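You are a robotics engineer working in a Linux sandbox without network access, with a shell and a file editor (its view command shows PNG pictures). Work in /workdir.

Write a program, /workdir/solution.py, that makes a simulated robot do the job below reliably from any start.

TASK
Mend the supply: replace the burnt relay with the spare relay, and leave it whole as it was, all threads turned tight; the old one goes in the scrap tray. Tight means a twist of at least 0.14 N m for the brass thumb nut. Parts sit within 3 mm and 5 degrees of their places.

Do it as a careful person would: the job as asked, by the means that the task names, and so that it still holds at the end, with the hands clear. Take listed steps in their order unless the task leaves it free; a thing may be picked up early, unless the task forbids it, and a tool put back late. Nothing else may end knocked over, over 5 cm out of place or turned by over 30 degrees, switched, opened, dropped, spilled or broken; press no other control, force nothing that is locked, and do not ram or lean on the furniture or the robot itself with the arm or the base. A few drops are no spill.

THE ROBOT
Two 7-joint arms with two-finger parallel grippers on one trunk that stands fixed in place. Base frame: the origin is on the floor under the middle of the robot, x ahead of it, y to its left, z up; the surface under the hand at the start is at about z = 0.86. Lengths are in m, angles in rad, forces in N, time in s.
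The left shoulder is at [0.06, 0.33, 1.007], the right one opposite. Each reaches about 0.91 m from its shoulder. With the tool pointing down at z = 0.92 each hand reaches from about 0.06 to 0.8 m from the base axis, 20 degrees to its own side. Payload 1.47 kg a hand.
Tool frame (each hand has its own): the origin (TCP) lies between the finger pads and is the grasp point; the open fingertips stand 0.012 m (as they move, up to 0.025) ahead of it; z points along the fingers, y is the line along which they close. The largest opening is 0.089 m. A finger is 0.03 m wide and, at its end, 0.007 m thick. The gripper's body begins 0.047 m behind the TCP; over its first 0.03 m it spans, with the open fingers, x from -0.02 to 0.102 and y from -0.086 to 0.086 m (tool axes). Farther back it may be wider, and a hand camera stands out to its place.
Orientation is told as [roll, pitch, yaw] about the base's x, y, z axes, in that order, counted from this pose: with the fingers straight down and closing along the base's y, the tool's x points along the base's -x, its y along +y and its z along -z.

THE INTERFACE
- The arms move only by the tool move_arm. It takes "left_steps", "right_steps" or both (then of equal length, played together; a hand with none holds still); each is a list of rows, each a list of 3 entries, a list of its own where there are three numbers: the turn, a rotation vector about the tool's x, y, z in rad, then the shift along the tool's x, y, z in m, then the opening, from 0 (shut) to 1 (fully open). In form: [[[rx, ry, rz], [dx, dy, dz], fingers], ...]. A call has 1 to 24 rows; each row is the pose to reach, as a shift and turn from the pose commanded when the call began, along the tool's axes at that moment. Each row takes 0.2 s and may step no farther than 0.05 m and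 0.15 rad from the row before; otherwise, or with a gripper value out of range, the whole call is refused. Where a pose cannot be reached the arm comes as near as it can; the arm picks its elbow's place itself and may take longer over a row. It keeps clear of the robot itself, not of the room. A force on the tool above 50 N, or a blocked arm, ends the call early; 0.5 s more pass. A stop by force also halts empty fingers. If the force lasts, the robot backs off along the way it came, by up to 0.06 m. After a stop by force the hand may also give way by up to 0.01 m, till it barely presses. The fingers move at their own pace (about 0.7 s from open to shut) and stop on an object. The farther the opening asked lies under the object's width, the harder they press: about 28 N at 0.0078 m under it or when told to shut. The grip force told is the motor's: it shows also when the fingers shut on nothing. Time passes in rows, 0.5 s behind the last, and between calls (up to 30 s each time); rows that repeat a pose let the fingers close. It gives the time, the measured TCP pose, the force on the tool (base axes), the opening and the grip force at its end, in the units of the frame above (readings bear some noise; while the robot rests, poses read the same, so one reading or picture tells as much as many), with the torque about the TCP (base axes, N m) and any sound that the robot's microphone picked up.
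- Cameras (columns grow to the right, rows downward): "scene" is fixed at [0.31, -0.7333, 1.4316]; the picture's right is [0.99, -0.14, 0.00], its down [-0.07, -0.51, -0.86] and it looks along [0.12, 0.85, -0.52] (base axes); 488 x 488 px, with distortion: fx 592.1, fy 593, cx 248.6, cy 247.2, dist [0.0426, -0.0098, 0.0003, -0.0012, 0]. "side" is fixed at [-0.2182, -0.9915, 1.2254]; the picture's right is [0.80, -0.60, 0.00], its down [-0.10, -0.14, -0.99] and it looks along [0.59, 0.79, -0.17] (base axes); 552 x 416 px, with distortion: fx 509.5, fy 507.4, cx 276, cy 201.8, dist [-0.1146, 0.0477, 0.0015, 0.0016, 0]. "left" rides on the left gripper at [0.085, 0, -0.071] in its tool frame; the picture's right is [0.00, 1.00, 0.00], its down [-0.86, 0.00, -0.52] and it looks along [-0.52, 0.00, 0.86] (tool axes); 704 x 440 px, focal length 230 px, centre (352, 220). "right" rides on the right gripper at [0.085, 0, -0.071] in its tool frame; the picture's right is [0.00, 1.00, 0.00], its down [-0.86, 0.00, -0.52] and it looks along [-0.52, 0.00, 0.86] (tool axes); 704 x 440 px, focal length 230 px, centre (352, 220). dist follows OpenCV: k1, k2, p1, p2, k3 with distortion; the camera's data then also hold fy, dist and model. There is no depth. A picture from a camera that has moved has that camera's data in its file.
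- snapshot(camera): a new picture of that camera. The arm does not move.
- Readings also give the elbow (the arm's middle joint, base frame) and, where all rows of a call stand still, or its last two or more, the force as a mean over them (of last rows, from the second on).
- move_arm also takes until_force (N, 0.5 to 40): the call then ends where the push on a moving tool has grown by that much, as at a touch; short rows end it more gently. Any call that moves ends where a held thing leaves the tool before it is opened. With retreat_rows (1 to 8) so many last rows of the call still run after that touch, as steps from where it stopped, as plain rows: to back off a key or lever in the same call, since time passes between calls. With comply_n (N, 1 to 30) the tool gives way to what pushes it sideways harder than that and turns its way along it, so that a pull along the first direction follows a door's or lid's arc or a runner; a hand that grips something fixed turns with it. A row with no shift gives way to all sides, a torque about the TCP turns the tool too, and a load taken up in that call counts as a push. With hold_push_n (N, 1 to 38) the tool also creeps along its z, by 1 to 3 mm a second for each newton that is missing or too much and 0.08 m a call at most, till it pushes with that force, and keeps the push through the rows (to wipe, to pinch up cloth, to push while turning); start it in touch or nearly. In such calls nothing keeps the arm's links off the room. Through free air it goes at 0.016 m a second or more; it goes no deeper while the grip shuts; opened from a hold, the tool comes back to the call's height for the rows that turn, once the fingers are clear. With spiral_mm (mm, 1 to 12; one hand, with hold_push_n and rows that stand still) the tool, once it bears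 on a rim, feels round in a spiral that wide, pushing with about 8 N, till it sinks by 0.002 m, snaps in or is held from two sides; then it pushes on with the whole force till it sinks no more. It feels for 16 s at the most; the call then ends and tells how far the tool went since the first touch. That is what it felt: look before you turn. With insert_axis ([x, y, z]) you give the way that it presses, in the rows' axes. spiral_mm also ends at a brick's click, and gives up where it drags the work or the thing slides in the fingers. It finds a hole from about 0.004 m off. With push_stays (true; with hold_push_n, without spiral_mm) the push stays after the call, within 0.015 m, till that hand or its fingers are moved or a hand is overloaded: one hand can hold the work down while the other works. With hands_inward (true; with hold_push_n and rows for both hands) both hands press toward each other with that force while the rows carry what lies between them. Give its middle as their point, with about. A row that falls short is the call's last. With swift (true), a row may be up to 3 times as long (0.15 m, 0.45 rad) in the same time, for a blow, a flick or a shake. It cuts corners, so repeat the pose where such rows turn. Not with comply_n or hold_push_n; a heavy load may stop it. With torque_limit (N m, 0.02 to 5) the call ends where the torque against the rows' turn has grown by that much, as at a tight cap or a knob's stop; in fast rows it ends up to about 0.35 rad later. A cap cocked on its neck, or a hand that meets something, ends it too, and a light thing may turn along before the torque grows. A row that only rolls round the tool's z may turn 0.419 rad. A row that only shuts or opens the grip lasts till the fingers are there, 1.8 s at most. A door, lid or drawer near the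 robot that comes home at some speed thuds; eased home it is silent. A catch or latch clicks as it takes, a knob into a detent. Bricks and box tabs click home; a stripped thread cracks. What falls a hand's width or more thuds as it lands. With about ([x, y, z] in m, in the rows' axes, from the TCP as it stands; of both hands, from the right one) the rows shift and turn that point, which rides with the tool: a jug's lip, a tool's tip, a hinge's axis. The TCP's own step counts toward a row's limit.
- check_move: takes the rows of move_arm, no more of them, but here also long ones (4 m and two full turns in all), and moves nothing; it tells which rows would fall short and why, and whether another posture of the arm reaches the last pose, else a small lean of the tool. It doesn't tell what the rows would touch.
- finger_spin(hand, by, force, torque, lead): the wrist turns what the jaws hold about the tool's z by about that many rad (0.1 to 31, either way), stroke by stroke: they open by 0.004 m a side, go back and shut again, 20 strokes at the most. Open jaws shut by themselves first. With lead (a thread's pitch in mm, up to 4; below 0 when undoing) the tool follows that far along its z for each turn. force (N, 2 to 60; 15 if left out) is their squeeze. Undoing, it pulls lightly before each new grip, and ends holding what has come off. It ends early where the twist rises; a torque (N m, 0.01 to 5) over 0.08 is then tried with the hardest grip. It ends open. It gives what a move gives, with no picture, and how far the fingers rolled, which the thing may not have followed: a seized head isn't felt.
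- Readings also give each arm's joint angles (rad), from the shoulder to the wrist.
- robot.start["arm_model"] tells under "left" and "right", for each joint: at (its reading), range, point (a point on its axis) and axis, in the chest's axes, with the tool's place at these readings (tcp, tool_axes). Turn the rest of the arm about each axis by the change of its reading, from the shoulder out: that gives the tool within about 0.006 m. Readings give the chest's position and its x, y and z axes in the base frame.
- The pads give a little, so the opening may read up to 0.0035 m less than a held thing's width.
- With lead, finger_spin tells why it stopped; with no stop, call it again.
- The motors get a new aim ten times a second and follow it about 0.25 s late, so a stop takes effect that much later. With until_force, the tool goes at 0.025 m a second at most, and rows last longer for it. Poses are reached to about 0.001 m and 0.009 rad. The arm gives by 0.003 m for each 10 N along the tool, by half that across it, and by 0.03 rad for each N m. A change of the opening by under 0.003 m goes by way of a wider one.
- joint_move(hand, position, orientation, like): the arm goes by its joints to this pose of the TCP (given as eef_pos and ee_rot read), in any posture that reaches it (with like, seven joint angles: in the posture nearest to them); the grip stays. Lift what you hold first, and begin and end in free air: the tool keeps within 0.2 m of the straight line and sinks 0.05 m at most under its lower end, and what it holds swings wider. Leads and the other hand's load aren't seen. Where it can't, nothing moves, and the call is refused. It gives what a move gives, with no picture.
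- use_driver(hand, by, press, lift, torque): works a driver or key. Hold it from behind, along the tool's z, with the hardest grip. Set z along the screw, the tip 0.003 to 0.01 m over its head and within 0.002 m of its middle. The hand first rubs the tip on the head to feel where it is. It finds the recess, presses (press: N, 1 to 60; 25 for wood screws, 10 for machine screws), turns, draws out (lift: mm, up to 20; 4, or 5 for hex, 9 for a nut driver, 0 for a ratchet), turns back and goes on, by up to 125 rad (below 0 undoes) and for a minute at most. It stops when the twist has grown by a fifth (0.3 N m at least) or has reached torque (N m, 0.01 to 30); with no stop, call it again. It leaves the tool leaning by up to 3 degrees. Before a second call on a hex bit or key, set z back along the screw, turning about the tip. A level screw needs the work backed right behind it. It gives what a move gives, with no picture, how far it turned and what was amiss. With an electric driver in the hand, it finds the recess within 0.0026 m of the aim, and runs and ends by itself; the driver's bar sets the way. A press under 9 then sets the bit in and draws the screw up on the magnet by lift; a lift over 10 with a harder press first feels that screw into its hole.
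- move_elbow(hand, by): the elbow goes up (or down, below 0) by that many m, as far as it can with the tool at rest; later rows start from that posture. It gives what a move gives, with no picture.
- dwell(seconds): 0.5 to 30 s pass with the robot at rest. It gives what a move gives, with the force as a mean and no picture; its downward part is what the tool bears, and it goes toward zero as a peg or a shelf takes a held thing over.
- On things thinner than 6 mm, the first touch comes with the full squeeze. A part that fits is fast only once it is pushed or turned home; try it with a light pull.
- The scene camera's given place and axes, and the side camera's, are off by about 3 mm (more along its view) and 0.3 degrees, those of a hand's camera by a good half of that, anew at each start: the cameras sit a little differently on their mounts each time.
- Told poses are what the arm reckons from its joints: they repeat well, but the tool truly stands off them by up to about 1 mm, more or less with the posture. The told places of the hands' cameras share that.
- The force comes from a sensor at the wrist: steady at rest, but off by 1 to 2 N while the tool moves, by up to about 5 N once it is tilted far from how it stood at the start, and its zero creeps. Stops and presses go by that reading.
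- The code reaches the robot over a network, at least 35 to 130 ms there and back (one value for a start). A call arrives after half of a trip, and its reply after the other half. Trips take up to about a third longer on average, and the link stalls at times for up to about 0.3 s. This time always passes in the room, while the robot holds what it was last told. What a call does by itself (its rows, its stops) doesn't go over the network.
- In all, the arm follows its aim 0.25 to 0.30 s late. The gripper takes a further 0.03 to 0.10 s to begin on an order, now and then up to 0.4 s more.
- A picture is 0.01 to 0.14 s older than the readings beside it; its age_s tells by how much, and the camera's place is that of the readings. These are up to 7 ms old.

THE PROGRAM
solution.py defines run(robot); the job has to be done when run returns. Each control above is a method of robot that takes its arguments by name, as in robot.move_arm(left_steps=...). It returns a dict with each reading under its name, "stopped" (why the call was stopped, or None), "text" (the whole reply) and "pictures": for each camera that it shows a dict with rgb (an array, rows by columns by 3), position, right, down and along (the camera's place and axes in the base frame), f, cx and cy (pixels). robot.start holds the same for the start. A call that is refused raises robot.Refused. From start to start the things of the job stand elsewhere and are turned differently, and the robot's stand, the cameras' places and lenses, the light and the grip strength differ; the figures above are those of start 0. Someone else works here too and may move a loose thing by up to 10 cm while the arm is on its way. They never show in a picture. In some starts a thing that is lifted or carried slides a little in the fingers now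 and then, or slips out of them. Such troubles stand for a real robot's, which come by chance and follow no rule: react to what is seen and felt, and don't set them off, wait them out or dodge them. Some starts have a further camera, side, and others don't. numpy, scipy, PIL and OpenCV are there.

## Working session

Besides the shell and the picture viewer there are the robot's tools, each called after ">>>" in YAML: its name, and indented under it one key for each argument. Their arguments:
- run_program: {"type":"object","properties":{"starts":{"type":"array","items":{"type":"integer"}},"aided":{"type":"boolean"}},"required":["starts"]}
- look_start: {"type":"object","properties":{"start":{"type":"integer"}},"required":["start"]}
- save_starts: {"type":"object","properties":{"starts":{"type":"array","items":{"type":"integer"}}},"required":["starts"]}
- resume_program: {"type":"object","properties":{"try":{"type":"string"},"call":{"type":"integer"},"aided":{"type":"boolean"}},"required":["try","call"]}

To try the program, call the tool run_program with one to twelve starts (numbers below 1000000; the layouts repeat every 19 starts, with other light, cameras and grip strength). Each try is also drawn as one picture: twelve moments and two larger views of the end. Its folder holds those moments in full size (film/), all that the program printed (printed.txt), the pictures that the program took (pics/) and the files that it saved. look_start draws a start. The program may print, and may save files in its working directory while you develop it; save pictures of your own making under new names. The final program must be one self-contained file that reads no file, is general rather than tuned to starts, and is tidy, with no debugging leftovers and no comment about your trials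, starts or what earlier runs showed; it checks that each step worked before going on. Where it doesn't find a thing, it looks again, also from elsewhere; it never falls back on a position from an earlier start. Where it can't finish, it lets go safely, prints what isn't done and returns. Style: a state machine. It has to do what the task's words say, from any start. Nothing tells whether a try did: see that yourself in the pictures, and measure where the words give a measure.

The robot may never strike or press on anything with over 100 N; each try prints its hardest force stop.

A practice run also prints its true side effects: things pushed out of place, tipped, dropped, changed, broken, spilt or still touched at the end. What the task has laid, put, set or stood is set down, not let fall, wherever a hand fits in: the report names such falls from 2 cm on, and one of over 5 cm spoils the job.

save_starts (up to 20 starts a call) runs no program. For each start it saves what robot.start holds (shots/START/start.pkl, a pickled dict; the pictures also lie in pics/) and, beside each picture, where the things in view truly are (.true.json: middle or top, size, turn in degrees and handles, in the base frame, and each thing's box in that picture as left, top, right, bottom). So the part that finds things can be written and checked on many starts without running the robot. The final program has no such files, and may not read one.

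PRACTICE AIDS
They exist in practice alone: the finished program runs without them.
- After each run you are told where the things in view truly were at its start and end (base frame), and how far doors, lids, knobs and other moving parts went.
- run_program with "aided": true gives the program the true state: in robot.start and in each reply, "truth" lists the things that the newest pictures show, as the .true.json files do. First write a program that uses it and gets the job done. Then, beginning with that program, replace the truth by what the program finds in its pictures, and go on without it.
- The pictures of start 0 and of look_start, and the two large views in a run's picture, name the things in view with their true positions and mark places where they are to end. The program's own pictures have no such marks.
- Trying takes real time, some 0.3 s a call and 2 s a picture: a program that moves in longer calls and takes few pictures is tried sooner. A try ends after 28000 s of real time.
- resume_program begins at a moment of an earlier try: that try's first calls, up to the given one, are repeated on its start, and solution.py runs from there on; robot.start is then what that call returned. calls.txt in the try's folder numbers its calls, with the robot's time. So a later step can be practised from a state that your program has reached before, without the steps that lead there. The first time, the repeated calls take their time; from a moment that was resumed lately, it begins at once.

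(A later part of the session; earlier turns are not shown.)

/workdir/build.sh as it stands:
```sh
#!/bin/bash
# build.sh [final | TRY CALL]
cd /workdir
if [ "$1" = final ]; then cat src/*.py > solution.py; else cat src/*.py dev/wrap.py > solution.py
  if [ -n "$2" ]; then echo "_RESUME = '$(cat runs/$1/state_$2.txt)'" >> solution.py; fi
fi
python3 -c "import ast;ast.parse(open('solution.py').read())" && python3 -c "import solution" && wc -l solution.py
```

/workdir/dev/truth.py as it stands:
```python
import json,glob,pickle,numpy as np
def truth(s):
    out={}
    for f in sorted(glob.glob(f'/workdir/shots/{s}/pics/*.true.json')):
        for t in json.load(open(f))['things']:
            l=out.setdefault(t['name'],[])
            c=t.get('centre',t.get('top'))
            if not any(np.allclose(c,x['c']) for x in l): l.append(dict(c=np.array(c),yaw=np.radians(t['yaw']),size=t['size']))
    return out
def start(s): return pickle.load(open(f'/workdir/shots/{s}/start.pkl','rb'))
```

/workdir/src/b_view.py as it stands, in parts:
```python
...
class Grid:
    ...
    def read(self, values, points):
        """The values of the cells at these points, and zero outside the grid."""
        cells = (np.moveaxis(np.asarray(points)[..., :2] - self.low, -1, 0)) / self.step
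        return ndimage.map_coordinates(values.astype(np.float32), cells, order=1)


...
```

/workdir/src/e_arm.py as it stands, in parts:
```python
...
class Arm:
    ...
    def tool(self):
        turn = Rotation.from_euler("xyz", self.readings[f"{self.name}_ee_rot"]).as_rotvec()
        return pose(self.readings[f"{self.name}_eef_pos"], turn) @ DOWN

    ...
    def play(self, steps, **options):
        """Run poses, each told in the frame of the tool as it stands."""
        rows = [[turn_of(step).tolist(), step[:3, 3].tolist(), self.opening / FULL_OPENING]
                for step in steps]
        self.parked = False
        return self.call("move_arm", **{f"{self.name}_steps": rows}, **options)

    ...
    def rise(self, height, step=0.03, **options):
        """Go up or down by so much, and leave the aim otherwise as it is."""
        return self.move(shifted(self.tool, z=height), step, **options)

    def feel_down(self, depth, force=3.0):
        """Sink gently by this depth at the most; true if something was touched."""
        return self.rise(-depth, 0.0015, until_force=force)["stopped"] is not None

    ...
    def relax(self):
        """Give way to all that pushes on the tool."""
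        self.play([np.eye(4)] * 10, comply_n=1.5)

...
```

```bash
cd /workdir; cat src/e_arm.py
```

```text
# ----------------------------------------------------------------------- arms

CARRY_HEIGHT = 1.0      # of the TCP: what the hand holds then clears all on the bench
FULL_STRETCH = 0.643    # from shoulder to wrist
EASY_STRETCH = 0.630
FULL_TWIST = 2.9        # of the wrist, counted from where the camera is on the far side
UPPER_ARM, FOREARM, WRIST_DROP, WRIST_OFFSET = 0.2977, 0.3512, 0.247, 0.076


class Setback(Exception):
    """A step did not work out."""


class Arm:
    """One arm with its gripper and its camera."""

    def __init__(self, robot, name, readings):
        self.robot, self.name, self.readings = robot, name, readings
        self.shoulder = SHOULDER[name]
        self.opening = FULL_OPENING     # as ordered
        self.mount = None               # the camera's true place against its told one
        self.load = None                # the part in the fingers
        self.grasp = None               # the tool's pose in that part's frame
        self.parked = False

    @property
    def tool(self):
        turn = Rotation.from_euler("xyz", self.readings[f"{self.name}_ee_rot"]).as_rotvec()
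        return pose(self.readings[f"{self.name}_eef_pos"], turn) @ DOWN

    @property
    def width(self):
        return self.readings[f"{self.name}_gripper_width"]

    @property
    def push(self):
        """The upward force on the tool."""
        return self.readings[f"{self.name}_ft_force"][2]

    def call(self, control, **arguments):
        try:
            reply = getattr(self.robot, control)(**arguments)
        except self.robot.Refused as refusal:
            raise Setback(f"{control} was refused: {refusal}") from refusal
        self.readings.update(reply)
        if self.load and self.width < self.load.width(self.grasp) - 0.005:
            part = self.load
            self.unload()
            raise Setback(f"the {part.name} slipped out of the fingers")
        return reply

    def unload(self):
        """Note that the held part has left the hand, about where it was held."""
        self.load.pose, self.load.status = self.tool @ inverse(self.grasp), Status.LOOSE
        self.load = self.grasp = None

    # What the arm can reach.

    def azimuth(self, tool):
        return math.atan2(tool[1, 3] - self.shoulder[1], tool[0, 3] - self.shoulder[0])

    def twist(self, tool):
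        return wrap(yaw_of(tool) - self.azimuth(tool) - math.pi)

    def with_twist(self, position, twist):
        """The pose of the tool that points down at this place, with the wrist so turned."""
        return level(*position, twist + self.azimuth(pose(position)) + math.pi) @ DOWN

    def wrist(self, tool):
        along = tool[:3, 2]
        flange = tool[:3, 3] - WRIST_DROP * along - self.shoulder
        outward = flange - (flange @ along) * along
        return flange - WRIST_OFFSET * outward / np.linalg.norm(outward)

    def stretch(self, tool):
        return float(np.linalg.norm(self.wrist(tool)))

    def strain(self, tool):
        """How unwelcome it is to work at this pose; infinite where it cannot be done."""
        stretch = max(self.stretch(tool), self.stretch(at_height(tool, CARRY_HEIGHT)))
        crowding = tool[1, 3] * -np.sign(self.shoulder[1])      # on the other arm's side
        if not 0.3 < stretch < FULL_STRETCH or abs(self.twist(tool)) > FULL_TWIST or crowding > 0.21:
            return math.inf
        return max(0.0, stretch - EASY_STRETCH) * 200

    def within_reach(self, tool):
        """The pose, drawn in toward the shoulder as far as it has to be."""
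        azimuth = self.azimuth(tool)
        while self.stretch(tool) > FULL_STRETCH:
            tool = shifted(tool, -0.002 * math.cos(azimuth), -0.002 * math.sin(azimuth))
        return tool

    def posture(self, tool):
        """Joint angles with the elbow upright, which keeps it off the wall and the other arm."""
        wrist = self.wrist(tool)
        span = min(np.linalg.norm(wrist), 0.648)
        bend = math.acos((UPPER_ARM ** 2 + FOREARM ** 2 - span ** 2) / (2 * UPPER_ARM * FOREARM))
        lift = math.acos((UPPER_ARM ** 2 + span ** 2 - FOREARM ** 2) / (2 * UPPER_ARM * span))
        second = math.atan2(math.hypot(*wrist[:2]), wrist[2]) - lift - 0.177
        fourth = math.pi + 0.4 - bend
        last = self.twist(tool) * (1 if self.name == "left" else -1)
        return [-self.azimuth(tool), second, 0.0, fourth, 0.0, math.pi - second - fourth, last]

    # Moving.

    def play(self, steps, **options):
        """Run poses, each told in the frame of the tool as it stands."""
        rows = [[turn_of(step).tolist(), step[:3, 3].tolist(), self.opening / FULL_OPENING]
                for step in steps]
        self.parked = False
        return self.call("move_arm", **{f"{self.name}_steps": rows}, **options)

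    def move(self, target, step=0.03, **options):
        """Go straight to a nearby pose."""
        change = inverse(self.tool) @ target
        shift, turn = change[:3, 3], turn_of(change)
        count = max(1, math.ceil(np.linalg.norm(shift) / step), math.ceil(np.linalg.norm(turn) / 0.12))
        count = min(count, 24)
        return self.play([pose(shift * k / count, turn * k / count)
                          for k in range(1, count + 1)], **options)

    def rise(self, height, step=0.03, **options):
        """Go up or down by so much, and leave the aim otherwise as it is."""
        return self.move(shifted(self.tool, z=height), step, **options)

    def feel_down(self, depth, force=3.0):
        """Sink gently by this depth at the most; true if something was touched."""
        return self.rise(-depth, 0.0015, until_force=force)["stopped"] is not None

    def ease_to(self, target, tolerance=0.0004):
        """Come down onto a pose in short steps, each of which mends what is left of the error."""
        for height in (0.004, 0.002, 0.0, 0.0, 0.0):
            self.move(shifted(target, z=height), 0.015)
            turned = abs(wrap(yaw_of(self.tool) - yaw_of(target)))
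            if height == 0 and apart(self.tool, target) < tolerance and turned < 10 * tolerance:
                break

    def relax(self):
        """Give way to all that pushes on the tool."""
        self.play([np.eye(4)] * 10, comply_n=1.5)

    def withdraw(self):
        if self.tool[2, 3] < CARRY_HEIGHT - 0.005:
            self.move(self.within_reach(at_height(self.tool, CARRY_HEIGHT)))

    def travel(self, target):
        """Go to a pose at or above the carrying height, by legs short enough to be straight."""
        self.withdraw()
        start = self.tool
        twists = (np.clip(self.twist(start), -3.0, 3.0), np.clip(self.twist(target), -3.0, 3.0))
        distance = np.linalg.norm(target[:3, 3] - start[:3, 3])
        if distance < 0.04 and abs(twists[1] - twists[0]) < 0.3:
            self.move(target)
        else:
            legs = max(1, math.ceil(distance / 0.15))
            for share in np.arange(1, legs + 1) / legs:
                position = start[:3, 3] + share * (target[:3, 3] - start[:3, 3])
                via = self.with_twist(position, twists[0] + share * (twists[1] - twists[0]))
                self._swing(target if share == 1 else self.within_reach(via))
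        if np.linalg.norm(self.tool[:3, 3] - target[:3, 3]) > 0.01:
            raise Setback(f"the {self.name} hand did not get where it was sent")

    def _swing(self, target):
        self.parked = False
        angles = Rotation.from_matrix((target @ DOWN)[:3, :3]).as_euler("xyz")
        self.call("joint_move", hand=self.name, position=target[:3, 3].tolist(),
                  orientation=angles.tolist(), like=self.posture(target))

    def park(self):
        """Hold the hand high on its own side, looking at the bench."""
        if not self.parked:
            side = np.sign(self.shoulder[1])
            self.travel(self.with_twist((0.40, 0.34 * side, 1.27), 2.4 * side))
            self.parked = True

    def roll(self, angle, lead=0.0, **options):
        """Turn about the tool's axis, clockwise as seen from above, and advance along it."""
        count = max(1, math.ceil(abs(angle) / 0.41))
        return self.play([pose((0, 0, lead * k / count), (0, 0, angle * k / count))
                          for k in range(1, count + 1)], **options)

    def set_fingers(self, opening):
        self.opening = min(opening, FULL_OPENING)
        self.play([np.eye(4)])

    def rest(self):
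        self.call("dwell", seconds=0.5)

    # Looking.

    def view(self, picture):
        return View(picture, self.mount, self.width, self.tool)

    def look(self):
        if not self.parked:
            self.rest()
        return self.view(self.call("snapshot", camera=self.name)["pictures"][self.name])
```

```bash
cd /workdir; sed -n 1,330p src/f_job.py
```

```text
# ---------------------------------------------------------------------- parts

class Status(Enum):
    FITTED = auto()
    HELD = auto()
    LOOSE = auto()
    SCRAPPED = auto()


def grasps_from_above(height, count):
    return [level(0, 0, height, 2 * math.pi * k / count) @ DOWN for k in range(count)]


def leaning(grasps):
    """The same grasps with the tool pitched about the middle of its pads, for a longer reach."""
    pads = pose((0, 0, 0.012))
    return [grasp @ pads @ pose(turn=(0, side * lean, 0)) @ inverse(pads)
            for grasp in grasps for side in (-1, 1) for lean in (0.2, 0.35, 0.5)]


NUT_GRASPS = grasps_from_above(0.0275, 8)
COVER_GRASPS = grasps_from_above(0.030, 2)
RELAY_GRASPS = grasps_from_above(0.047, 4) + leaning(grasps_from_above(0.047, 4))

# Points on the low parts of the gripper and its camera, in the tool's frame.
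GRIPPER_HULL = np.array(
    [(x, y, -0.028) for x in (-0.018, 0.018) for y in (-0.05, 0.0, 0.05)]
    + [(x, y, -0.047) for x in (-0.03, 0.03) for y in (-0.075, 0.075)]
    + [(x, y, -0.047) for x in (0.07, 0.11) for y in (-0.03, 0.03)])


class Part:
    """A thing to be handled.  seat is its place in the supply's frame, where it has one."""

    def __init__(self, name, kind, size, grip, grasps, status, seat=None):
        self.name, self.kind, self.size, self.grip, self.grasps = name, kind, size, grip, grasps
        self.status, self.seat = status, seat
        self.pose = None

    def width(self, grasp):
        return self.grip[int(np.argmax(np.abs(grasp[:3, 1])))]


def make_nut(side):
    size = (2 * NUT_RADIUS, 2 * NUT_RADIUS, NUT_HEIGHT)
    return Part("nut", A_NUT, size, size, NUT_GRASPS, Status.FITTED,
                level(side * STUD_X, 0, CASE[2] + COVER[2]))


# -------------------------------------------------------------- the workbench

class Workbench:
    """What is where, and the handling that all steps of the job share."""

    def __init__(self, robot):
        readings = dict(robot.start)
        self.arms = [Arm(robot, name, readings) for name in HANDS]
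        self.map = BenchMap()
        self.supply = None
        self.cover = Part("cover", THE_COVER, (*COVER[:2], COVER[2] + HANDLE[2]), HANDLE,
                          COVER_GRASPS, Status.FITTED, level(0, 0, CASE[2]))
        self.nuts = [make_nut(1), make_nut(-1)]
        self.burnt = Part("burnt relay", THE_BURNT, RELAY, RELAY, RELAY_GRASPS, Status.FITTED)
        self.spare = Part("spare relay", THE_SPARE, RELAY, RELAY, RELAY_GRASPS, Status.LOOSE)
        self.tray = Part("scrap tray", THE_TRAY, TRAY, TRAY, [], Status.LOOSE)
        self.parts = [self.cover, *self.nuts, self.burnt, self.spare, self.tray]
        self.cover_place = None         # kept free for the cover

    @property
    def closed(self):
        return self.cover.status is Status.FITTED

    def place_supply(self, where):
        """Note where the supply stands, and with it all that is fitted to it."""
        if self.supply is not None and abs(wrap(yaw_of(where) - yaw_of(self.supply))) > math.pi / 2:
            where = where @ level(0, 0, 0, math.pi)
        self.supply = where
        for part in self.parts:
            if part.status is Status.FITTED and part.seat is not None:
                part.pose = self.seat_of(part)

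    def seat_of(self, part):
        return levelled(self.supply @ part.seat, BENCH + part.seat[2, 3])

    def holder(self, part):
        return next((arm for arm in self.arms if arm.load is part), None)

    # Choosing a hand.

    def engage(self, arm):
        """Give the room over the bench to this arm, and make sure of its camera."""
        for other in self.arms:
            if other is not arm:
                other.park()
        if arm.mount is None:
            self.calibrate(arm)
        return arm

    def nearest_arm(self, where):
        """The arm that best holds its hand over a place."""
        def shortfall(arm):
            tool = arm.with_twist((*where[:2, 3], CARRY_HEIGHT), 0.0)
            return min(arm.strain(tool), 50 + 100 * arm.stretch(tool)) + self.arms.index(arm)
        return min(self.arms, key=shortfall)

    def calibrate(self, arm):
        shape, base = (COVER_SHAPE, self.cover.seat) if self.closed else (CASE_SHAPE, np.eye(4))
        arm.set_fingers(0.035)
        twists = sorted((-2.3, -0.8, 0.8, 2.3), key=lambda t: t * -np.sign(arm.twist(arm.tool)))
        views = []
        for twist, height in zip(twists, (1.05, 1.01, 1.05, 1.01)):
            arm.travel(arm.within_reach(arm.with_twist((*self.supply[:2, 3], height), twist)))
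            views.append(arm.look())
            self.add_to_map(views[-1])
        arm.mount = calibrate(shape, views, self.supply @ base)
        if arm.mount is None:
            self.find_supply(views)
            raise Setback(f"the supply was not where the {arm.name} camera looked for it")

    # Looking.

    def scene(self):
        return View(self.arms[0].call("snapshot", camera="scene")["pictures"]["scene"])

    def add_to_map(self, view):
        tray = self.tray.pose[1, 3] if self.tray.pose is not None else -1.0
        self.map.add(view, self.supply, max(tray + 0.06, self.supply[1, 3] + 0.14))

    def lookouts(self, last):
        """Pictures from one place after another, beginning over the last known one."""
        posts = [] if last is None else [(last[:2, 3], twist) for twist in (2.4, -2.4, 0.6)]
        posts += [((0.50, y), twist) for y in (-0.3, -0.05, 0.2) for twist in (2.6, -1.2)]
        for place, twist in posts:
            busy = [arm for arm in self.arms if arm.load]
            arm = busy[0] if busy else self.nearest_arm(level(*place, 0))
            for other in self.arms:
                if other is not arm:
                    other.park()
            x, y = place
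            post = arm.with_twist((x, np.clip(y, -0.5, 0.2) if arm.name == "right" else y, 1.1), twist)
            arm.travel(arm.within_reach(post))
            yield arm.look()

    def search(self, name, kind, z, last, views, taken=()):
        """Find a thing in these pictures, or else in new ones; two of them have to agree."""
        views, more = list(views), self.lookouts(last)
        while True:
            places = [place for place in kind.agreed(views[-5:], z)
                      if all(apart(place, other) > 0.015 for other in taken)]
            if places:
                return places[0] if last is None else min(places, key=lambda p: apart(p, last))
            views.append(next(more, None))
            if views[-1] is None:
                raise Setback(f"the {name} is nowhere to be seen")

    def find_supply(self, views):
        kind, z = (THE_COVER, BENCH + CASE[2]) if self.closed else (THE_CASE, BENCH)
        self.place_supply(levelled(self.search("supply", kind, z, self.supply, views), BENCH))

    def find_loose(self, part, views):
        taken = [other.pose for other in self.parts if other is not part
                 and other.kind is part.kind and other.pose is not None]
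        part.pose = self.search(part.name, part.kind, BENCH, part.pose, views, taken)

    def look_at_supply(self, arm):
        """Measure the supply's place from where the hand is, and return the picture."""
        view = past_load = arm.look()
        if arm.load:
            half = np.array(arm.load.size) / 2 + 0.002
            past_load = view.without(carry(arm.tool @ inverse(arm.grasp),
                                           corners(-half, half) + (0, 0, arm.load.size[2] / 2)))
        kind, base = (THE_COVER, self.cover.seat) if self.closed else (THE_CASE, np.eye(4))
        fit = kind.near(past_load, self.supply @ base, 0.014, 0.08, NEARLY_LEVEL)
        if not fit or fit.doubt > 0.0006:
            self.find_supply([self.scene(), view])
            raise Setback("the supply has moved")
        self.place_supply(fit.pose @ inverse(base))
        return view

    def look_at(self, part, arm):
        """Measure a part's place from where the hand is; false if it is not where it was."""
        before = part.pose
        if part.status is Status.FITTED:
            self.look_at_supply(arm)
        else:
            view = arm.look()
            fit = part.kind.near(view, part.pose, 0.015, max(part.kind.swing, 0.15))
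            if not fit:
                self.find_loose(part, [self.scene(), view])
                return False
            part.pose = fit.pose
        turned = abs(wrap(yaw_of(part.pose) - yaw_of(before)))
        return apart(part.pose, before) < 0.012 and (turned < 0.4 or part.kind is A_NUT)

    def look_at_load(self, arm, view):
        """Measure how the held part sits in the fingers."""
        part = arm.load
        fit = part.kind.near(view, arm.tool @ inverse(arm.grasp), 0.004, 0.0, IN_THE_FINGERS[part.kind])
        if fit:
            arm.grasp = inverse(fit.pose) @ arm.tool
        return fit is not None

    # Taking and putting.

    def clearance(self, part, tool, opening):
        """How near the gripper comes to the supply or to another part."""
        tip = fingertip_lead(opening)
        fingers = corners((-0.015, -opening / 2 - 0.01, tip), (0.015, opening / 2 + 0.01, tip - 0.02))
        points = carry(tool, np.vstack([GRIPPER_HULL, fingers]))
        others = [(other.pose, other.size) for other in self.parts
                  if other is not part and other.status is Status.LOOSE and other.pose is not None]
        others.append((self.supply, (CASE[0], CASE[1] + 0.01, STUD_TOP + 0.01 * self.closed)))
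        return min(np.hypot(gap_to(where, size, points),
                            np.maximum(points[:, 2] - where[2, 3] - size[2], 0)).min()
                   for where, size in others)

    def awkwardness(self, part, arm, tool, grasp):
        """The cost of having the hand at this pose.  The camera is best on the robot's side."""
        cost = arm.strain(tool) + 0.3 * tool[0, 0]
        if cost < math.inf and part.status is Status.LOOSE:
            cost += 400 * max(0.0, 0.012 - self.clearance(part, tool, part.width(grasp) + 0.014))
        return cost

    def choose_grasp(self, part, goals):
        def cost(choice):
            arm, grasp = choice
            onward = min(arm.strain(goal @ grasp) for goal in goals) if tilt_of(grasp) < 0.1 else math.inf
            return (self.awkwardness(part, arm, part.pose @ grasp, grasp) + min(onward, 4.0)
                    + 5 * tilt_of(grasp) + self.arms.index(arm) + 0.5 * (part.width(grasp) < max(part.grip[1], 0)))
        best = min(((arm, grasp) for arm in self.arms for grasp in part.grasps), key=cost)
        if cost(best) == math.inf:
            raise Setback(f"the {part.name} is out of reach")
        return best

    def grip(self, part, goals):
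        """Close the fingers on a part, with the hand that is best for going on to a goal."""
        for _ in range(4):
            arm, grasp = self.choose_grasp(part, goals)
            self.engage(arm).set_fingers(part.width(grasp) + 0.014)
            above = at_height(part.pose @ grasp, CARRY_HEIGHT)
            if part is self.burnt and part.status is Status.FITTED:
                arm.travel(arm.within_reach(shifted(above, *(self.supply - part.pose)[:2, 3], 0.02)))
            else:
                arm.travel(above)
            if not self.look_at(part, arm):
                continue
            if part.kind is A_NUT:
                part.pose = level(*part.pose[:3, 3], yaw_of(arm.tool @ inverse(grasp)))
            if part.status is Status.LOOSE:
                self.descend(arm, shifted(part.pose @ grasp, z=0.05))
                if not self.look_at(part, arm):
                    continue
            self.close_on(arm, part, grasp)
            return arm
        raise Setback(f"the {part.name} does not stay in one place")

    def descend(self, arm, target):
        if apart(arm.tool, target) > 0.004:
            arm.move(at_height(target, arm.tool[2, 3]))
        if arm.move(target, 0.005, until_force=6.0)["stopped"]:
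            raise Setback("something is in the hand's way")

    def close_on(self, arm, part, grasp):
        target = part.pose @ grasp
        self.descend(arm, shifted(target, z=0.005))
        arm.ease_to(target, 0.0007)
        arm.set_fingers(0.0)
        if not -0.004 < arm.width - part.width(grasp) < 0.002:
            arm.set_fingers(part.width(grasp) + 0.014)
            raise Setback(f"the fingers did not close on the {part.name}")
        arm.load, arm.grasp, part.status = part, inverse(part.pose) @ arm.tool, Status.HELD

    def fetch(self, part, goals):
        """Get a part into a hand that reaches a goal, if need be by way of the bench."""
        for _ in range(3):
            arm = self.holder(part) or self.grip(part, goals)
            goal = min(goals, key=lambda goal: arm.strain(goal @ arm.grasp) + 0.3 * (goal @ arm.grasp)[0, 0])
            if arm.strain(goal @ arm.grasp) < math.inf and tilt_of(arm.grasp) < 0.1:
                return self.engage(arm), goal
            self.put_aside(arm, self.nearest_arm(goals[0]))
        raise Setback(f"no hand can bring the {part.name} to its place")

    def free_place(self, part, arms, grasp):
        """The handiest bare place for a part that these arms reach; the first holds it so."""
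        room, cells = self.map.room(), self.map.grid.points[::4, ::4].reshape(-1, 2)
        margin = 0.012 if part is self.cover else 0.025
        across = np.linspace(-0.5, 0.5, 9)
        footprint = np.array([(x * part.size[0], y * part.size[1], 0) for x in across for y in across])
        others = [(other.pose, other.size, 0.045) for other in self.parts
                  if other is not part and other.status is Status.LOOSE and other.pose is not None]
        others.append((self.supply, (CASE[0], CASE[1] + 0.03), 0.02 if part is self.cover else 0.045))
        if part is not self.cover and self.closed and self.cover_place is not None:
            others.append((self.cover_place, COVER, 0.05))
        cells = cells[self.map.grid.read(room, cells) > margin + min(part.size[:2]) / 2]
        best = (math.inf, None)
        for x, y in cells:
            remoteness = 4 * math.hypot(x - part.pose[0, 3], y - part.pose[1, 3])
            remoteness += 20 * max(0.0, x - self.supply[0, 3])
            for yaw in np.arange(8) * math.pi / 4:
                if remoteness - 0.3 > best[0]:
                    break
                place = level(x, y, BENCH, yaw)
                tool, points = place @ grasp, carry(place, footprint)
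                spare = min([self.map.grid.read(room, points).min() - margin]
                            + [gap_to(where, size, points).min() - gap for where, size, gap in others])
                if spare < 0:
                    continue
                cost = remoteness + 0.3 * tool[0, 0] + 30 * max(0.0, 0.025 - spare) + arms[0].strain(tool)
                cost += sum(arm.strain(arm.with_twist(tool[:3, 3], 0.0)) for arm in arms[1:])
                if cost < best[0] and self.clearance(part, tool, part.width(grasp) + 0.014) > 0.015:
                    best = (cost, place)
        if best[1] is None:
            raise Setback(f"there is no free place for the {part.name}")
        return best[1]

    def put_aside(self, arm, next_arm):
        part = arm.load
        part.pose = arm.tool @ inverse(arm.grasp)
        self.set_down(arm, self.free_place(part, [arm, next_arm], arm.grasp))
        if not self.look_at(part, arm):
            print(f"The {part.name} did not stay where it was put.")

    def set_down(self, arm, place):
        """Lower the held part until it stands on something, and only then let go."""
        part = arm.load
        arm.travel(at_height(place @ arm.grasp, CARRY_HEIGHT))
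        self.look_at_load(arm, arm.look())
        self.descend(arm, shifted(place @ arm.grasp, z=0.008))
        if not arm.feel_down(0.014):
```

```bash
cd /workdir; sed -n 331,800p src/f_job.py; cat dev/wrap.py dev/lg.sh; cat dev/common.py
```

```text
            self.map.strike(place)
            raise Setback(f"nothing bears the {part.name}")
        self.let_go(arm)
        part.pose = levelled(part.pose, place[2, 3])

    def let_go(self, arm):
        opening = arm.width + 0.014
        arm.unload()
        arm.set_fingers(opening)
        arm.withdraw()


# ------------------------------------------------------------------- the job

END_TWIST = 2.6             # of the wrist, at either end of a stroke at a nut
NUT_GAP = 0.034             # the opening with which the fingers pass round a nut
THREAD_START = 0.005        # how high a nut sits over its seat before its thread takes
THREAD = 2 * math.pi * THREAD_START / PITCH     # how far it turns from there to its seat
TIGHT = 0.14                # N m


class State(Enum):
    SURVEY = auto()
    UNDO_NUT = auto()
    PARK_NUT = auto()
    LIFT_COVER = auto()
    PARK_COVER = auto()
    PULL_RELAY = auto()
    SCRAP_RELAY = auto()
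    PLUG_SPARE = auto()
    FIT_COVER = auto()
    START_NUT = auto()
    TIGHTEN_NUT = auto()
    INSPECT = auto()
    DONE = auto()


class Job(Workbench):
    """The state machine.  Each state is a method that returns the next state.

    A state that meets a setback is entered again, and goes on from what is then known.
    """

    def __init__(self, robot):
        super().__init__(robot)
        self.first_views = [arm.view(robot.start["pictures"][arm.name]) for arm in self.arms]
        self.first_views.append(View(robot.start["pictures"]["scene"]))
        self.nut = self.nuts[0]         # the one being worked on
        self.tight = []

    def run(self, state=State.SURVEY):
        setbacks = Counter()
        while state is not State.DONE:
            try:
                state = getattr(self, state.name.lower())()
            except Setback as setback:
                print(f"{state.name}: {setback}.")
                setbacks[state] += 1
                if setbacks[state] > 6:
                    break
        self.finish()

    def survey(self):
        views = self.first_views
        self.find_supply(views)
        for part in (self.tray, self.spare):
            self.find_loose(part, views)
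        for view in views:
            self.add_to_map(view)
        arm, grasp = self.choose_grasp(self.cover, [self.cover.pose])
        self.engage(arm)
        self.look_at_supply(arm)
        self.cover_place = self.free_place(self.cover, [arm], grasp)
        self.nuts.sort(key=lambda nut: self.nearest_arm(nut.pose) is not arm)
        self.nut = self.nuts[0]
        return State.UNDO_NUT

    def over_stud(self, arm, nut):
        """The hand's pose above a nut's seat, with the camera over the cover to see its slots."""
        seat = self.seat_of(nut)
        outward = seat[:2, 3] - self.supply[:2, 3]
        tool = level(*seat[:2, 3], CARRY_HEIGHT, math.atan2(outward[1], outward[0])) @ DOWN
        return arm.with_twist(tool[:3, 3], np.clip(arm.twist(tool), -END_TWIST, END_TWIST))

    def round_nut(self, nut, height):
        """Bring the open fingers round a nut that is so high over its seat."""
        arm = self.engage(self.nearest_arm(nut.pose))
        if arm.strain(self.over_stud(arm, nut)) == math.inf:
            raise Setback("a nut is out of reach")
        arm.set_fingers(NUT_GAP)
        arm.travel(self.over_stud(arm, nut))
        self.look_at_supply(arm)
        target = at_height(self.over_stud(arm, nut), (nut.pose @ NUT_GRASPS[0])[2, 3] + height)
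        self.descend(arm, shifted(target, z=0.005))
        arm.ease_to(target)
        return arm

    def stroke(self, arm, nut, way, opening, **options):
        """Turn a nut as far as the wrist goes: clockwise if way is 1, back if it is -1."""
        arm.set_fingers(opening)
        if not -0.005 < arm.width - nut.grip[0] < 0.002:
            arm.set_fingers(NUT_GAP)
            raise Setback("the fingers did not close on the nut")
        before = arm.twist(arm.tool)
        angle = before + way * END_TWIST
        reply = arm.roll(angle, PITCH * angle / (2 * math.pi), **options)
        return abs(arm.twist(arm.tool) - before), reply["stopped"]

    def wind_back(self, arm, way):
        arm.set_fingers(NUT_GAP)
        arm.roll(arm.twist(arm.tool) - way * END_TWIST)

    def undo_nut(self):
        nut = self.nut
        arm = self.round_nut(nut, 0.0005)
        turned = 0.0
        while turned < 2 * THREAD:
            slack = arm.push
            turned += self.stroke(arm, nut, -1, 0.0)[0]
            if turned > 0.9 * THREAD:
                arm.rise(0.003)
                if slack - arm.push < 2.0:
                    break
                arm.rise(-0.003)
            self.wind_back(arm, -1)
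        else:
            raise Setback("the nut does not come off")
        height = arm.tool[2, 3] - 0.003 - (nut.pose[2, 3] + THREAD_START)
        arm.load, arm.grasp, nut.status = nut, level(0, 0, height) @ DOWN, Status.HELD
        arm.rise(0.012, 0.003)
        return State.PARK_NUT

    def park_nut(self):
        arm = self.holder(self.nut)
        if arm:
            self.put_aside(arm, arm)
        else:
            self.find_loose(self.nut, [self.scene()])
        if self.nut is self.nuts[0]:
            self.nut = self.nuts[1]
            return State.UNDO_NUT
        return State.LIFT_COVER

    def lift_cover(self):
        arm = self.grip(self.cover, [self.cover_place, self.cover_place @ level(0, 0, 0, math.pi)])
        arm.rise(0.018, 0.003)
        return State.PARK_COVER

    def park_cover(self):
        arm = self.holder(self.cover)
        if arm:
            self.put_aside(arm, arm)
        else:
            self.find_loose(self.cover, [self.scene()])
        return State.PULL_RELAY

    def find_socket(self):
        """The socket is in that half of the case which has the green board."""
        arm = self.engage(self.nearest_arm(self.supply))
        across = yaw_of(self.supply) + math.pi / 2
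        above = min((level(*self.supply[:2, 3], 1.04, yaw) @ DOWN for yaw in (across, across + math.pi)),
                    key=lambda tool: tool[0, 0] + 9 * (abs(arm.twist(tool)) > FULL_TWIST))
        arm.travel(arm.within_reach(above @ pose((-0.04, 0, 0))))
        view = self.look_at_supply(arm)
        board = Grid((0.008, -0.03), (0.065, 0.04), 0.003).points.reshape(-1, 2)
        green = {}
        for side in (-1, 1):
            points = np.column_stack([board * side, np.full(len(board), 0.01)])
            green[side] = is_green(sample(view.rgb, view.project(carry(self.supply, points)))).mean()
        side = max(green, key=green.get)
        if green[side] < 0.1 or green[side] < 2 * green[-side]:
            raise Setback("the board with the socket is not to be seen")
        self.burnt.seat = self.spare.seat = level(side * SOCKET_X, 0, SOCKET_SEAT)
        self.place_supply(self.supply)

    def places_in_tray(self):
        middle = self.tray.pose[:2, 3]
        return [level(*middle, BENCH + TRAY_FLOOR, k * math.pi / 4) for k in range(8)]

    def pull_relay(self):
        if self.burnt.seat is None:
            self.find_socket()
        if self.burnt.status is Status.FITTED:
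            arm = self.grip(self.burnt, self.places_in_tray())
            arm.rise(0.03, 0.002, comply_n=2.0)
        return State.SCRAP_RELAY

    def scrap_relay(self):
        arm, place = self.fetch(self.burnt, self.places_in_tray())
        arm.travel(at_height(place @ arm.grasp, CARRY_HEIGHT + 0.01))
        if not self.look_at(self.tray, arm):
            raise Setback("the tray has moved")
        self.set_down(arm, level(*self.tray.pose[:2, 3], place[2, 3], yaw_of(place)))
        self.burnt.status = Status.SCRAPPED
        self.check_tray(arm)
        return State.PLUG_SPARE

    def check_tray(self, arm):
        view = arm.look()
        floor = Grid((-0.045, -0.032), (0.046, 0.033), 0.002).points.reshape(-1, 2)
        pixels = view.project(carry(self.tray.pose, np.column_stack([floor, np.full(len(floor), 0.02)])))
        filled = view.sees(pixels) & ~is_red(sample(view.rgb, pixels))
        if filled.sum() < 60:
            self.burnt.status = Status.LOOSE
            raise Setback("the burnt relay is not in the tray")

    def plug_spare(self):
        seat = self.seat_of(self.spare)
        arm, goal = self.fetch(self.spare, [seat, seat @ level(0, 0, 0, math.pi)])
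        way_round = inverse(seat) @ goal
        above = at_height(goal @ arm.grasp, CARRY_HEIGHT + 0.02)
        arm.travel(arm.within_reach(shifted(above, *(self.supply - goal)[:2, 3])))
        self.look_at_load(arm, self.look_at_supply(arm))
        seated = self.seat_of(self.spare) @ way_round @ arm.grasp
        arm.move(at_height(seated, CARRY_HEIGHT))
        self.descend(arm, shifted(seated, z=0.016))
        arm.ease_to(shifted(seated, z=0.010))
        arm.feel_down(0.014)
        reply = arm.play([np.eye(4)] * 12, hold_push_n=28.0, comply_n=2.0)
        arm.relax()
        if "snap" not in reply["text"] and arm.tool[2, 3] - seated[2, 3] > 0.002:
            arm.rise(0.02, 0.002, comply_n=2.0)
            raise Setback("the spare relay did not go into its socket")
        self.let_go(arm)
        self.spare.status = Status.FITTED
        view = self.look_at_supply_from_above(arm)
        self.height_over_seat(self.spare, view)
        return State.FIT_COVER

    def height_over_seat(self, part, view):
        fit = part.kind.near(view, part.pose, 0.0, 0.0, (0.0005, 0.0005, 0.01, 1e-6, 1e-6, 0.02))
        return fit.pose[2, 3] - part.pose[2, 3] if fit else math.inf

    def look_at_supply_from_above(self, arm):
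        arm.travel(arm.within_reach(level(*self.supply[:2, 3], CARRY_HEIGHT + 0.02, yaw_of(arm.tool)) @ DOWN))
        return self.look_at_supply(arm)

    def fit_cover(self):
        arm, goal = self.fetch(self.cover, [self.seat_of(self.cover)])
        above = at_height(goal @ arm.grasp, CARRY_HEIGHT + 0.02)
        beside = min((above @ pose((0, side * 0.17, 0)) for side in (-1, 1)),
                     key=lambda tool: tool[0, 3] + 9 * (abs(arm.twist(tool)) > FULL_TWIST))
        arm.travel(arm.within_reach(beside))
        self.look_at_supply(arm)
        arm.travel(at_height(self.seat_of(self.cover) @ arm.grasp, CARRY_HEIGHT))
        self.look_at_load(arm, arm.look())
        seated = self.seat_of(self.cover) @ arm.grasp
        self.descend(arm, shifted(seated, z=0.022))
        arm.ease_to(shifted(seated, z=0.016))
        arm.feel_down(0.02)
        if arm.tool[2, 3] - seated[2, 3] > 0.002:
            arm.play([np.eye(4)] * 2, hold_push_n=5.0, spiral_mm=3.0)
            arm.relax()
        if arm.tool[2, 3] - seated[2, 3] > 0.002:
            arm.rise(0.018, 0.003)
            raise Setback("the cover did not go over the studs")
        self.let_go(arm)
        self.cover.status = Status.FITTED
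        self.look_at_supply(arm)
        self.nuts.sort(key=lambda nut: self.nearest_arm(self.seat_of(nut)) is not arm)
        self.nut = self.nuts[0]
        return State.START_NUT

    def start_nut(self):
        nut = self.nut
        arm, _ = self.fetch(nut, [self.seat_of(nut) @ level(0, 0, 0, k * math.pi / 2) for k in range(4)])
        arm.travel(self.over_stud(arm, nut))
        self.look_at_supply(arm)
        self.descend(arm, shifted(self.nut_seated(arm), z=0.022))
        self.look_at_load(arm, self.look_at_supply(arm))
        seated = self.nut_seated(arm)
        arm.ease_to(shifted(seated, z=0.0125))
        arm.feel_down(0.014)
        if arm.tool[2, 3] - seated[2, 3] > THREAD_START + 0.0025:
            arm.play([np.eye(4)] * 2, hold_push_n=4.0, spiral_mm=3.0)
            arm.relax()
        if abs(arm.tool[2, 3] - seated[2, 3] - THREAD_START) > 0.0025:
            arm.rise(0.015, 0.003)
            raise Setback("the nut did not go onto its stud")
        arm.unload()
        nut.status, nut.pose = Status.FITTED, self.seat_of(nut)
        self.stroke(arm, nut, 1, 0.0)
        arm.set_fingers(NUT_GAP)
        return State.TIGHTEN_NUT

    def nut_seated(self, arm):
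        """The tool's pose with the held nut at its seat."""
        held = arm.tool @ inverse(arm.grasp)
        return level(*self.seat_of(self.nut)[:3, 3], yaw_of(held)) @ arm.grasp

    def tighten_nut(self):
        nut = self.nut
        arm = self.round_nut(nut, THREAD_START - 0.0005)
        turned, stops = 0.0, 0
        while turned < 1.3 * THREAD and stops < 2:
            self.wind_back(arm, 1)
            angle, stopped = self.stroke(arm, nut, 1, nut.grip[0] - 0.0035, torque_limit=0.08)
            turned, stops = turned + angle, stops + 1 if stopped else 0
        self.wind_back(arm, 0)
        for torque in (0.24, 0.2, 0.17):
            reply = arm.call("finger_spin", hand=arm.name, by=4.0, lead=1000 * PITCH, torque=torque)
            if "torque asked for" in reply["text"]:
                break
        else:
            raise Setback("the nut does not get tight")
        arm.set_fingers(NUT_GAP)
        arm.travel(self.over_stud(arm, nut))
        self.height_over_seat(nut, self.look_at_supply(arm))
        self.tight.append(nut)
        if nut is self.nuts[0]:
            self.nut = self.nuts[1]
            return State.START_NUT
        return State.INSPECT

    def inspect(self):
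        return State.DONE

    def finish(self):
        for arm in self.arms:
            arm.park()
        print("finished", [(part.name, part.status.name) for part in self.parts], len(self.tight))


def run(robot):
    Job(robot).run()


# ===== development wrapper (not part of the final program) =====
import sys as _sys, json as _json, traceback as _tb, time as _time, pickle as _pickle
_LOG = None
def _log(*a):
    print(*a, file=_LOG, flush=True)
def _sh(T): return f"[{T[0,3]:.4f} {T[1,3]:.4f} {T[2,3]:.4f} yaw {math.degrees(yaw_of(T)):.2f} tilt {math.degrees(tilt_of(T)):.2f}]"
class _Proxy:
    def __init__(s, robot):
        s.r = robot; s.start = robot.start; s.Refused = robot.Refused; s.truth = {}; s.n = 0; s.pics = 0; s.clock = 0; s.job = None
        s.note(robot.start)
    def note(s, r):
        seen = {}
        for t in r.get('truth') or []:
            seen.setdefault(t['name'], []).append(t)
        for name, ts in seen.items():
            if name in ('scrap', 'supply leaflet', 'black tool tray'): continue
            now = [(t['centre'], t['yaw'], t['tilt']) for t in ts]
            s.truth[name] = now
    def __getattr__(s, name):
        f = getattr(s.r, name)
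        def call(**k):
            try: r = f(**k)
            except s.Refused as e:
                _log('   REFUSED', name, e); raise
            s.n += 1; s.clock = r.get('clock', s.clock); s.note(r)
            h = k.get('hand') or ('left' if 'left_steps' in k or k.get('camera') == 'left' else 'right')
            opt = {a: b for a, b in k.items() if a not in ('left_steps', 'right_steps', 'hand', 'like', 'position', 'orientation')}
            if name == 'move_arm':
                last = k[h + '_steps'][-1]; opt['n'] = len(k[h + '_steps']); opt['rz'] = round(last[0][2], 3); opt['d'] = [round(1000 * x, 1) for x in last[1]]; opt['o'] = round(last[2] * 88.8, 1)
            if name == 'snapshot':
                s.pics += 1
                _log(f"  {s.n} t={s.clock} SNAP#{s.pics} {k['camera']} truth", {a[:11]: b for a, b in s.truth.items() if any(t['name'] == a for t in r.get('truth') or [])})
            elif name != 'dwell':
                _log(f"  {s.n} t={r['clock']} {name[:5]} {h[0]} {opt} p={r[h+'_eef_pos']} r={r[h+'_ee_rot']} F={r[h+'_ft_force']} M={r[h+'_moment']} w={r[h+'_gripper_width']} g={r[h+'_gripper_force']}" + (f" el={r['left_elbow'][1]}" if h == 'left' else ''))
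            for ln in ([] if name == 'snapshot' else r['text'].split('\n')):
                if ln.strip() and not any(ln.startswith(x) for x in ('clock', 'left_', 'right_', 'chest', 'left joints', 'right joints', 'stops so far')): _log('      >', ln[:260])
            return r
        return call
def _trace(cls, name, fmt):
    f = getattr(cls, name)
    def g(*a, **k):
        r = f(*a, **k); _log('    ' + fmt(r, *a, **k)); return r
    setattr(cls, name, g)
_KN = {id(v): k for k, v in list(globals().items()) if isinstance(v, Kind)}
_run = run
_RESUME = None
class _Pk(_pickle.Pickler):
    def persistent_id(s, o):
        if isinstance(o, Kind): return 'g:' + _KN[id(o)]
        if isinstance(o, _Proxy): return 'robot'
        if isinstance(o, View): return 'none'
        if isinstance(o, type) and globals().get(o.__name__) is o and o.__module__ == Job.__module__: return 'g:' + o.__name__
        if isinstance(o, list):
            for k in ('NUT_GRASPS', 'COVER_GRASPS', 'RELAY_GRASPS'):
                if globals().get(k) is o: return 'g:' + k
def _load(blob, proxy):
    import io, base64, zlib
    class U(_pickle.Unpickler):
        def persistent_load(s, i): return proxy if i == 'robot' else None if i == 'none' else globals()[i[2:]]
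    return U(io.BytesIO(zlib.decompress(base64.b64decode(blob)))).load()
def _dump(job, st, proxy):
    import io, base64, zlib
    f = io.BytesIO(); d = dict(job.__dict__)
    for a in job.arms:
        for k in ('pictures', 'arm_model', 'truth'): a.readings.pop(k, None)
    _Pk(f).dump((d, st.name, proxy.n, proxy.truth))
    open(f'state_{proxy.n}.txt', 'wb').write(base64.b64encode(zlib.compress(f.getvalue())))
def run(robot):
    global _LOG, print
    _LOG = open('log.txt', 'w'); proxy = _Proxy(robot); meta = open('views.jsonl', 'w')
    _print = print
    def print(*a, file=None, **k):
        _print(*a, file=_LOG, flush=True)
        if file is None: _print(f"t={proxy.clock}", *a)
    _near = Kind.near; depth = [0]
    def near(self, view, where, *a, **k):
        fit = _near(self, view, where, *a, **k)
        if not depth[0]: _log('    near', _KN[id(self)], 'from', _sh(where), '->', f"{_sh(fit.pose)} s={fit.support:.2f} n={fit.seen:.0f} d={1000*fit.doubt:.2f}" if fit else 'NONE')
        return fit
    Kind.near = near
    _any = Kind.anywhere
    def anywhere(self, view, *a):
        depth[0] += 1
        try: return _any(self, view, *a)
        finally: depth[0] -= 1
    Kind.anywhere = anywhere
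    _look = Arm.look
    def look(self):
        v = _look(self)
        meta.write(_json.dumps(dict(pic=proxy.pics, call=proxy.n, hand=self.name, width=self.width, tool=self.tool.tolist(), mount=None if self.mount is None else self.mount.tolist(), load=self.load and self.load.name, grasp=None if self.grasp is None else self.grasp.tolist(), truth=proxy.truth, state=proxy.state, supply=None if proxy.job.supply is None else proxy.job.supply.tolist())) + '\n'); meta.flush()
        return v
    Arm.look = look
    _trace(Workbench, 'search', lambda r, s, name, *a, **k: f"search {name} -> {_sh(r)}")
    _trace(Workbench, 'free_place', lambda r, s, part, *a: f"free_place {part.name} -> {_sh(r)}")
    _trace(Workbench, 'choose_grasp', lambda r, s, part, *a: f"grasp {part.name} {r[0].name} {_sh(r[1])}")
    _trace(Workbench, 'look_at_load', lambda r, s, arm, *a: f"load {r} in tool {_sh(inverse(arm.grasp))}")
    _trace(Workbench, 'calibrate', lambda r, s, arm: f"mount {arm.name} {np.round(arm.mount[:3,3]*1000,2)} {np.round(turn_of(arm.mount)*1000,1)}")
    for st in State:
        if hasattr(Job, st.name.lower()):
            def mk(f, st):
                def g(self):
                    proxy.state = st.name; proxy.job = self; _log(f"=== {st.name} t={proxy.clock} call {proxy.n}"); _dump(self, st, proxy); return f(self)
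                return g
            setattr(Job, st.name.lower(), mk(getattr(Job, st.name.lower()), st))
    if hasattr(Job, 'height_over_seat'): _trace(Job, 'height_over_seat', lambda r, s, part, *a: f"height {part.name} {1000 * r:.2f}")
    try:
        if _RESUME:
            d, name, proxy.n, proxy.truth = _load(_RESUME, proxy); job = Job.__new__(Job); job.__dict__.update(d); proxy.clock = robot.start.get('clock', 0)
            job.run(State[name])
        else: _run(proxy)
    except Exception:
        _log(_tb.format_exc()); _print(_tb.format_exc()[-600:])
    _log('END', proxy.clock, proxy.truth)
    if proxy.job is not None: cv2.imwrite('map.png', (np.clip(proxy.job.map.votes, 0, 5) * 50).astype(np.uint8)[::-1, ::-1])
#!/bin/bash
# lg.sh run from to
sed -n "$2,$3p" /workdir/runs/$1/log.txt | sed -e 's/stopped in row \([0-9]*\) ([a-z]* hand): the force on the tool changed.*/touch row \1/' -e "s/'bench suppl': [^)]*)[^)]*)\], //" -e "s/ M=\[[-0-9.]*, [-0-9.]*, / Mz=[/" -e "s/'//g" -e 's/ el=.*//' | cut -c1-${4:-230}
import glob,json,pickle,sys,os,time
for _f in sorted(glob.glob('/workdir/src/[a-d]_*.py')): exec(compile(open(_f).read(),_f,'exec'))
sys.path.insert(0,'/workdir/dev')
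from truth import truth,start
CAM=np.eye(4); CAM[:3,:3]=np.array([[0,1,0],[-0.8561,0,-0.5168],[-0.5168,0,0.8561]]).T; CAM[:3,3]=(0.0851,0,-0.071)
def loadpic(f):
    d=json.load(open(f.replace('.png','.json')))
    p={k:(np.array(v) if isinstance(v,list) else v) for k,v in d.items()}
    p['rgb']=cv2.imread(f)[...,::-1].copy(); return p
def mkview(p,opening=None,mount=None):
    if opening is None: return View(p)
    v=View(p); return View(p,mount,opening,v.told@inverse(CAM))
def fview(f,opening=0.0888,mount=None):
    if not f.startswith('/'): f='/workdir/runs/'+f
    return mkview(loadpic(f),opening if ('left' in f or 'right' in f) else None,mount)
def sviews(s):
    st=start(s); return {k:mkview(p,0.0888 if k in HANDS else None) for k,p in st['pictures'].items()}
def u8(rgb,g=170): return np.clip(rgb*g,0,255).astype(np.uint8)
def tile(ims,cols,out='/workdir/v/a.png'):
    h=max(i.shape[0] for i in ims); w=max(i.shape[1] for i in ims); rows=(len(ims)+cols-1)//cols
    W=np.zeros((h*rows,w*cols,3),np.uint8)
    for k,i in enumerate(ims): W[h*(k//cols):h*(k//cols)+i.shape[0],w*(k%cols):w*(k%cols)+i.shape[1]]=i
    cv2.imwrite(out,W[...,::-1])
def draw(v,shape,where,scale=3,margin=25,g=0.7):
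    pts,pix,nor,ton,w=shape.outline(v,where)
    allp=v.project(carry(where,shape.edges.point)); H,W=v.clear.shape
    l,t=np.clip(allp.min(0)-margin,0,[W-10,H-10]).astype(int); r,b=np.clip(allp.max(0)+margin,[l+10,t+10],[W,H]).astype(int)
    im=cv2.resize(u8(np.maximum(v.rgb[t:b,l:r],0)**g),None,fx=scale,fy=scale,interpolation=cv2.INTER_CUBIC)
    _,found,_,_,trust,off=shape.match(v,where,2.5)
    for p,f,tr,o in zip(pix,found,trust,off):
        q=((p-(l,t)+0.5)*scale-0.5); cv2.circle(im,tuple(np.round(q*8).astype(int)),9,(0,255,0) if tr>0.5 and abs(o)<1 else (255,0,0),-1,cv2.LINE_AA,3)
    return im
def show(T): return f"{T[0,3]:.4f} {T[1,3]:.4f} {T[2,3]:.4f} yaw {np.degrees(yaw_of(T)):.2f} tilt {np.degrees(tilt_of(T)):.2f}"
def runviews(run):
    out=[]; d='/workdir/runs/'+run
    fs=sorted([f for f in glob.glob(d+'/pics/*.png') if '/000_' not in f],key=lambda f:int(os.path.basename(f).split('_')[0]))
    for ln in open(d+'/views.jsonl'):
        m=json.loads(ln)
        if m['pic']>len(fs): break
        f=fs[m['pic']-1]
        m['file']=f
        for k in ('tool','mount','grasp','supply'): m[k]=None if m.get(k) is None else np.array(m[k])
        out.append(m)
    return out
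def mview(m): return View(loadpic(m['file']),m['mount'],m['width'],m['tool'])
```

```bash
cd /workdir; python3 - <<'E'
import re
p='src/e_arm.py'; s=open(p).read()
s=s.replace('''    def relax(self):
        """Give way to all that pushes on the tool."""
        self.play([np.eye(4)] * 10, comply_n=1.5)
''','''    def ease_off(self, slack):
        """Rise until the tool bears no more than this force, which it had in free air."""
        for _ in range(6):
            if self.push - slack < 2.0:
                break
            self.rise(0.0003 * (self.push - slack), comply_n=2.0)
''')
open(p,'w').write(s)
p='src/f_job.py'; s=open(p).read()
s=s.replace('''        arm.feel_down(0.014)
        reply = arm.play([np.eye(4)] * 12, hold_push_n=28.0, comply_n=2.0)
        arm.relax()
''','''        slack = arm.push
        arm.feel_down(0.014)
        reply = arm.play([np.eye(4)] * 12, hold_push_n=28.0, comply_n=2.0)
        arm.ease_off(slack)
''')
s=s.replace("            arm.relax()\n","")
open(p,'w').write(s)
E
./build.sh
```

```text
1549 solution.py
```

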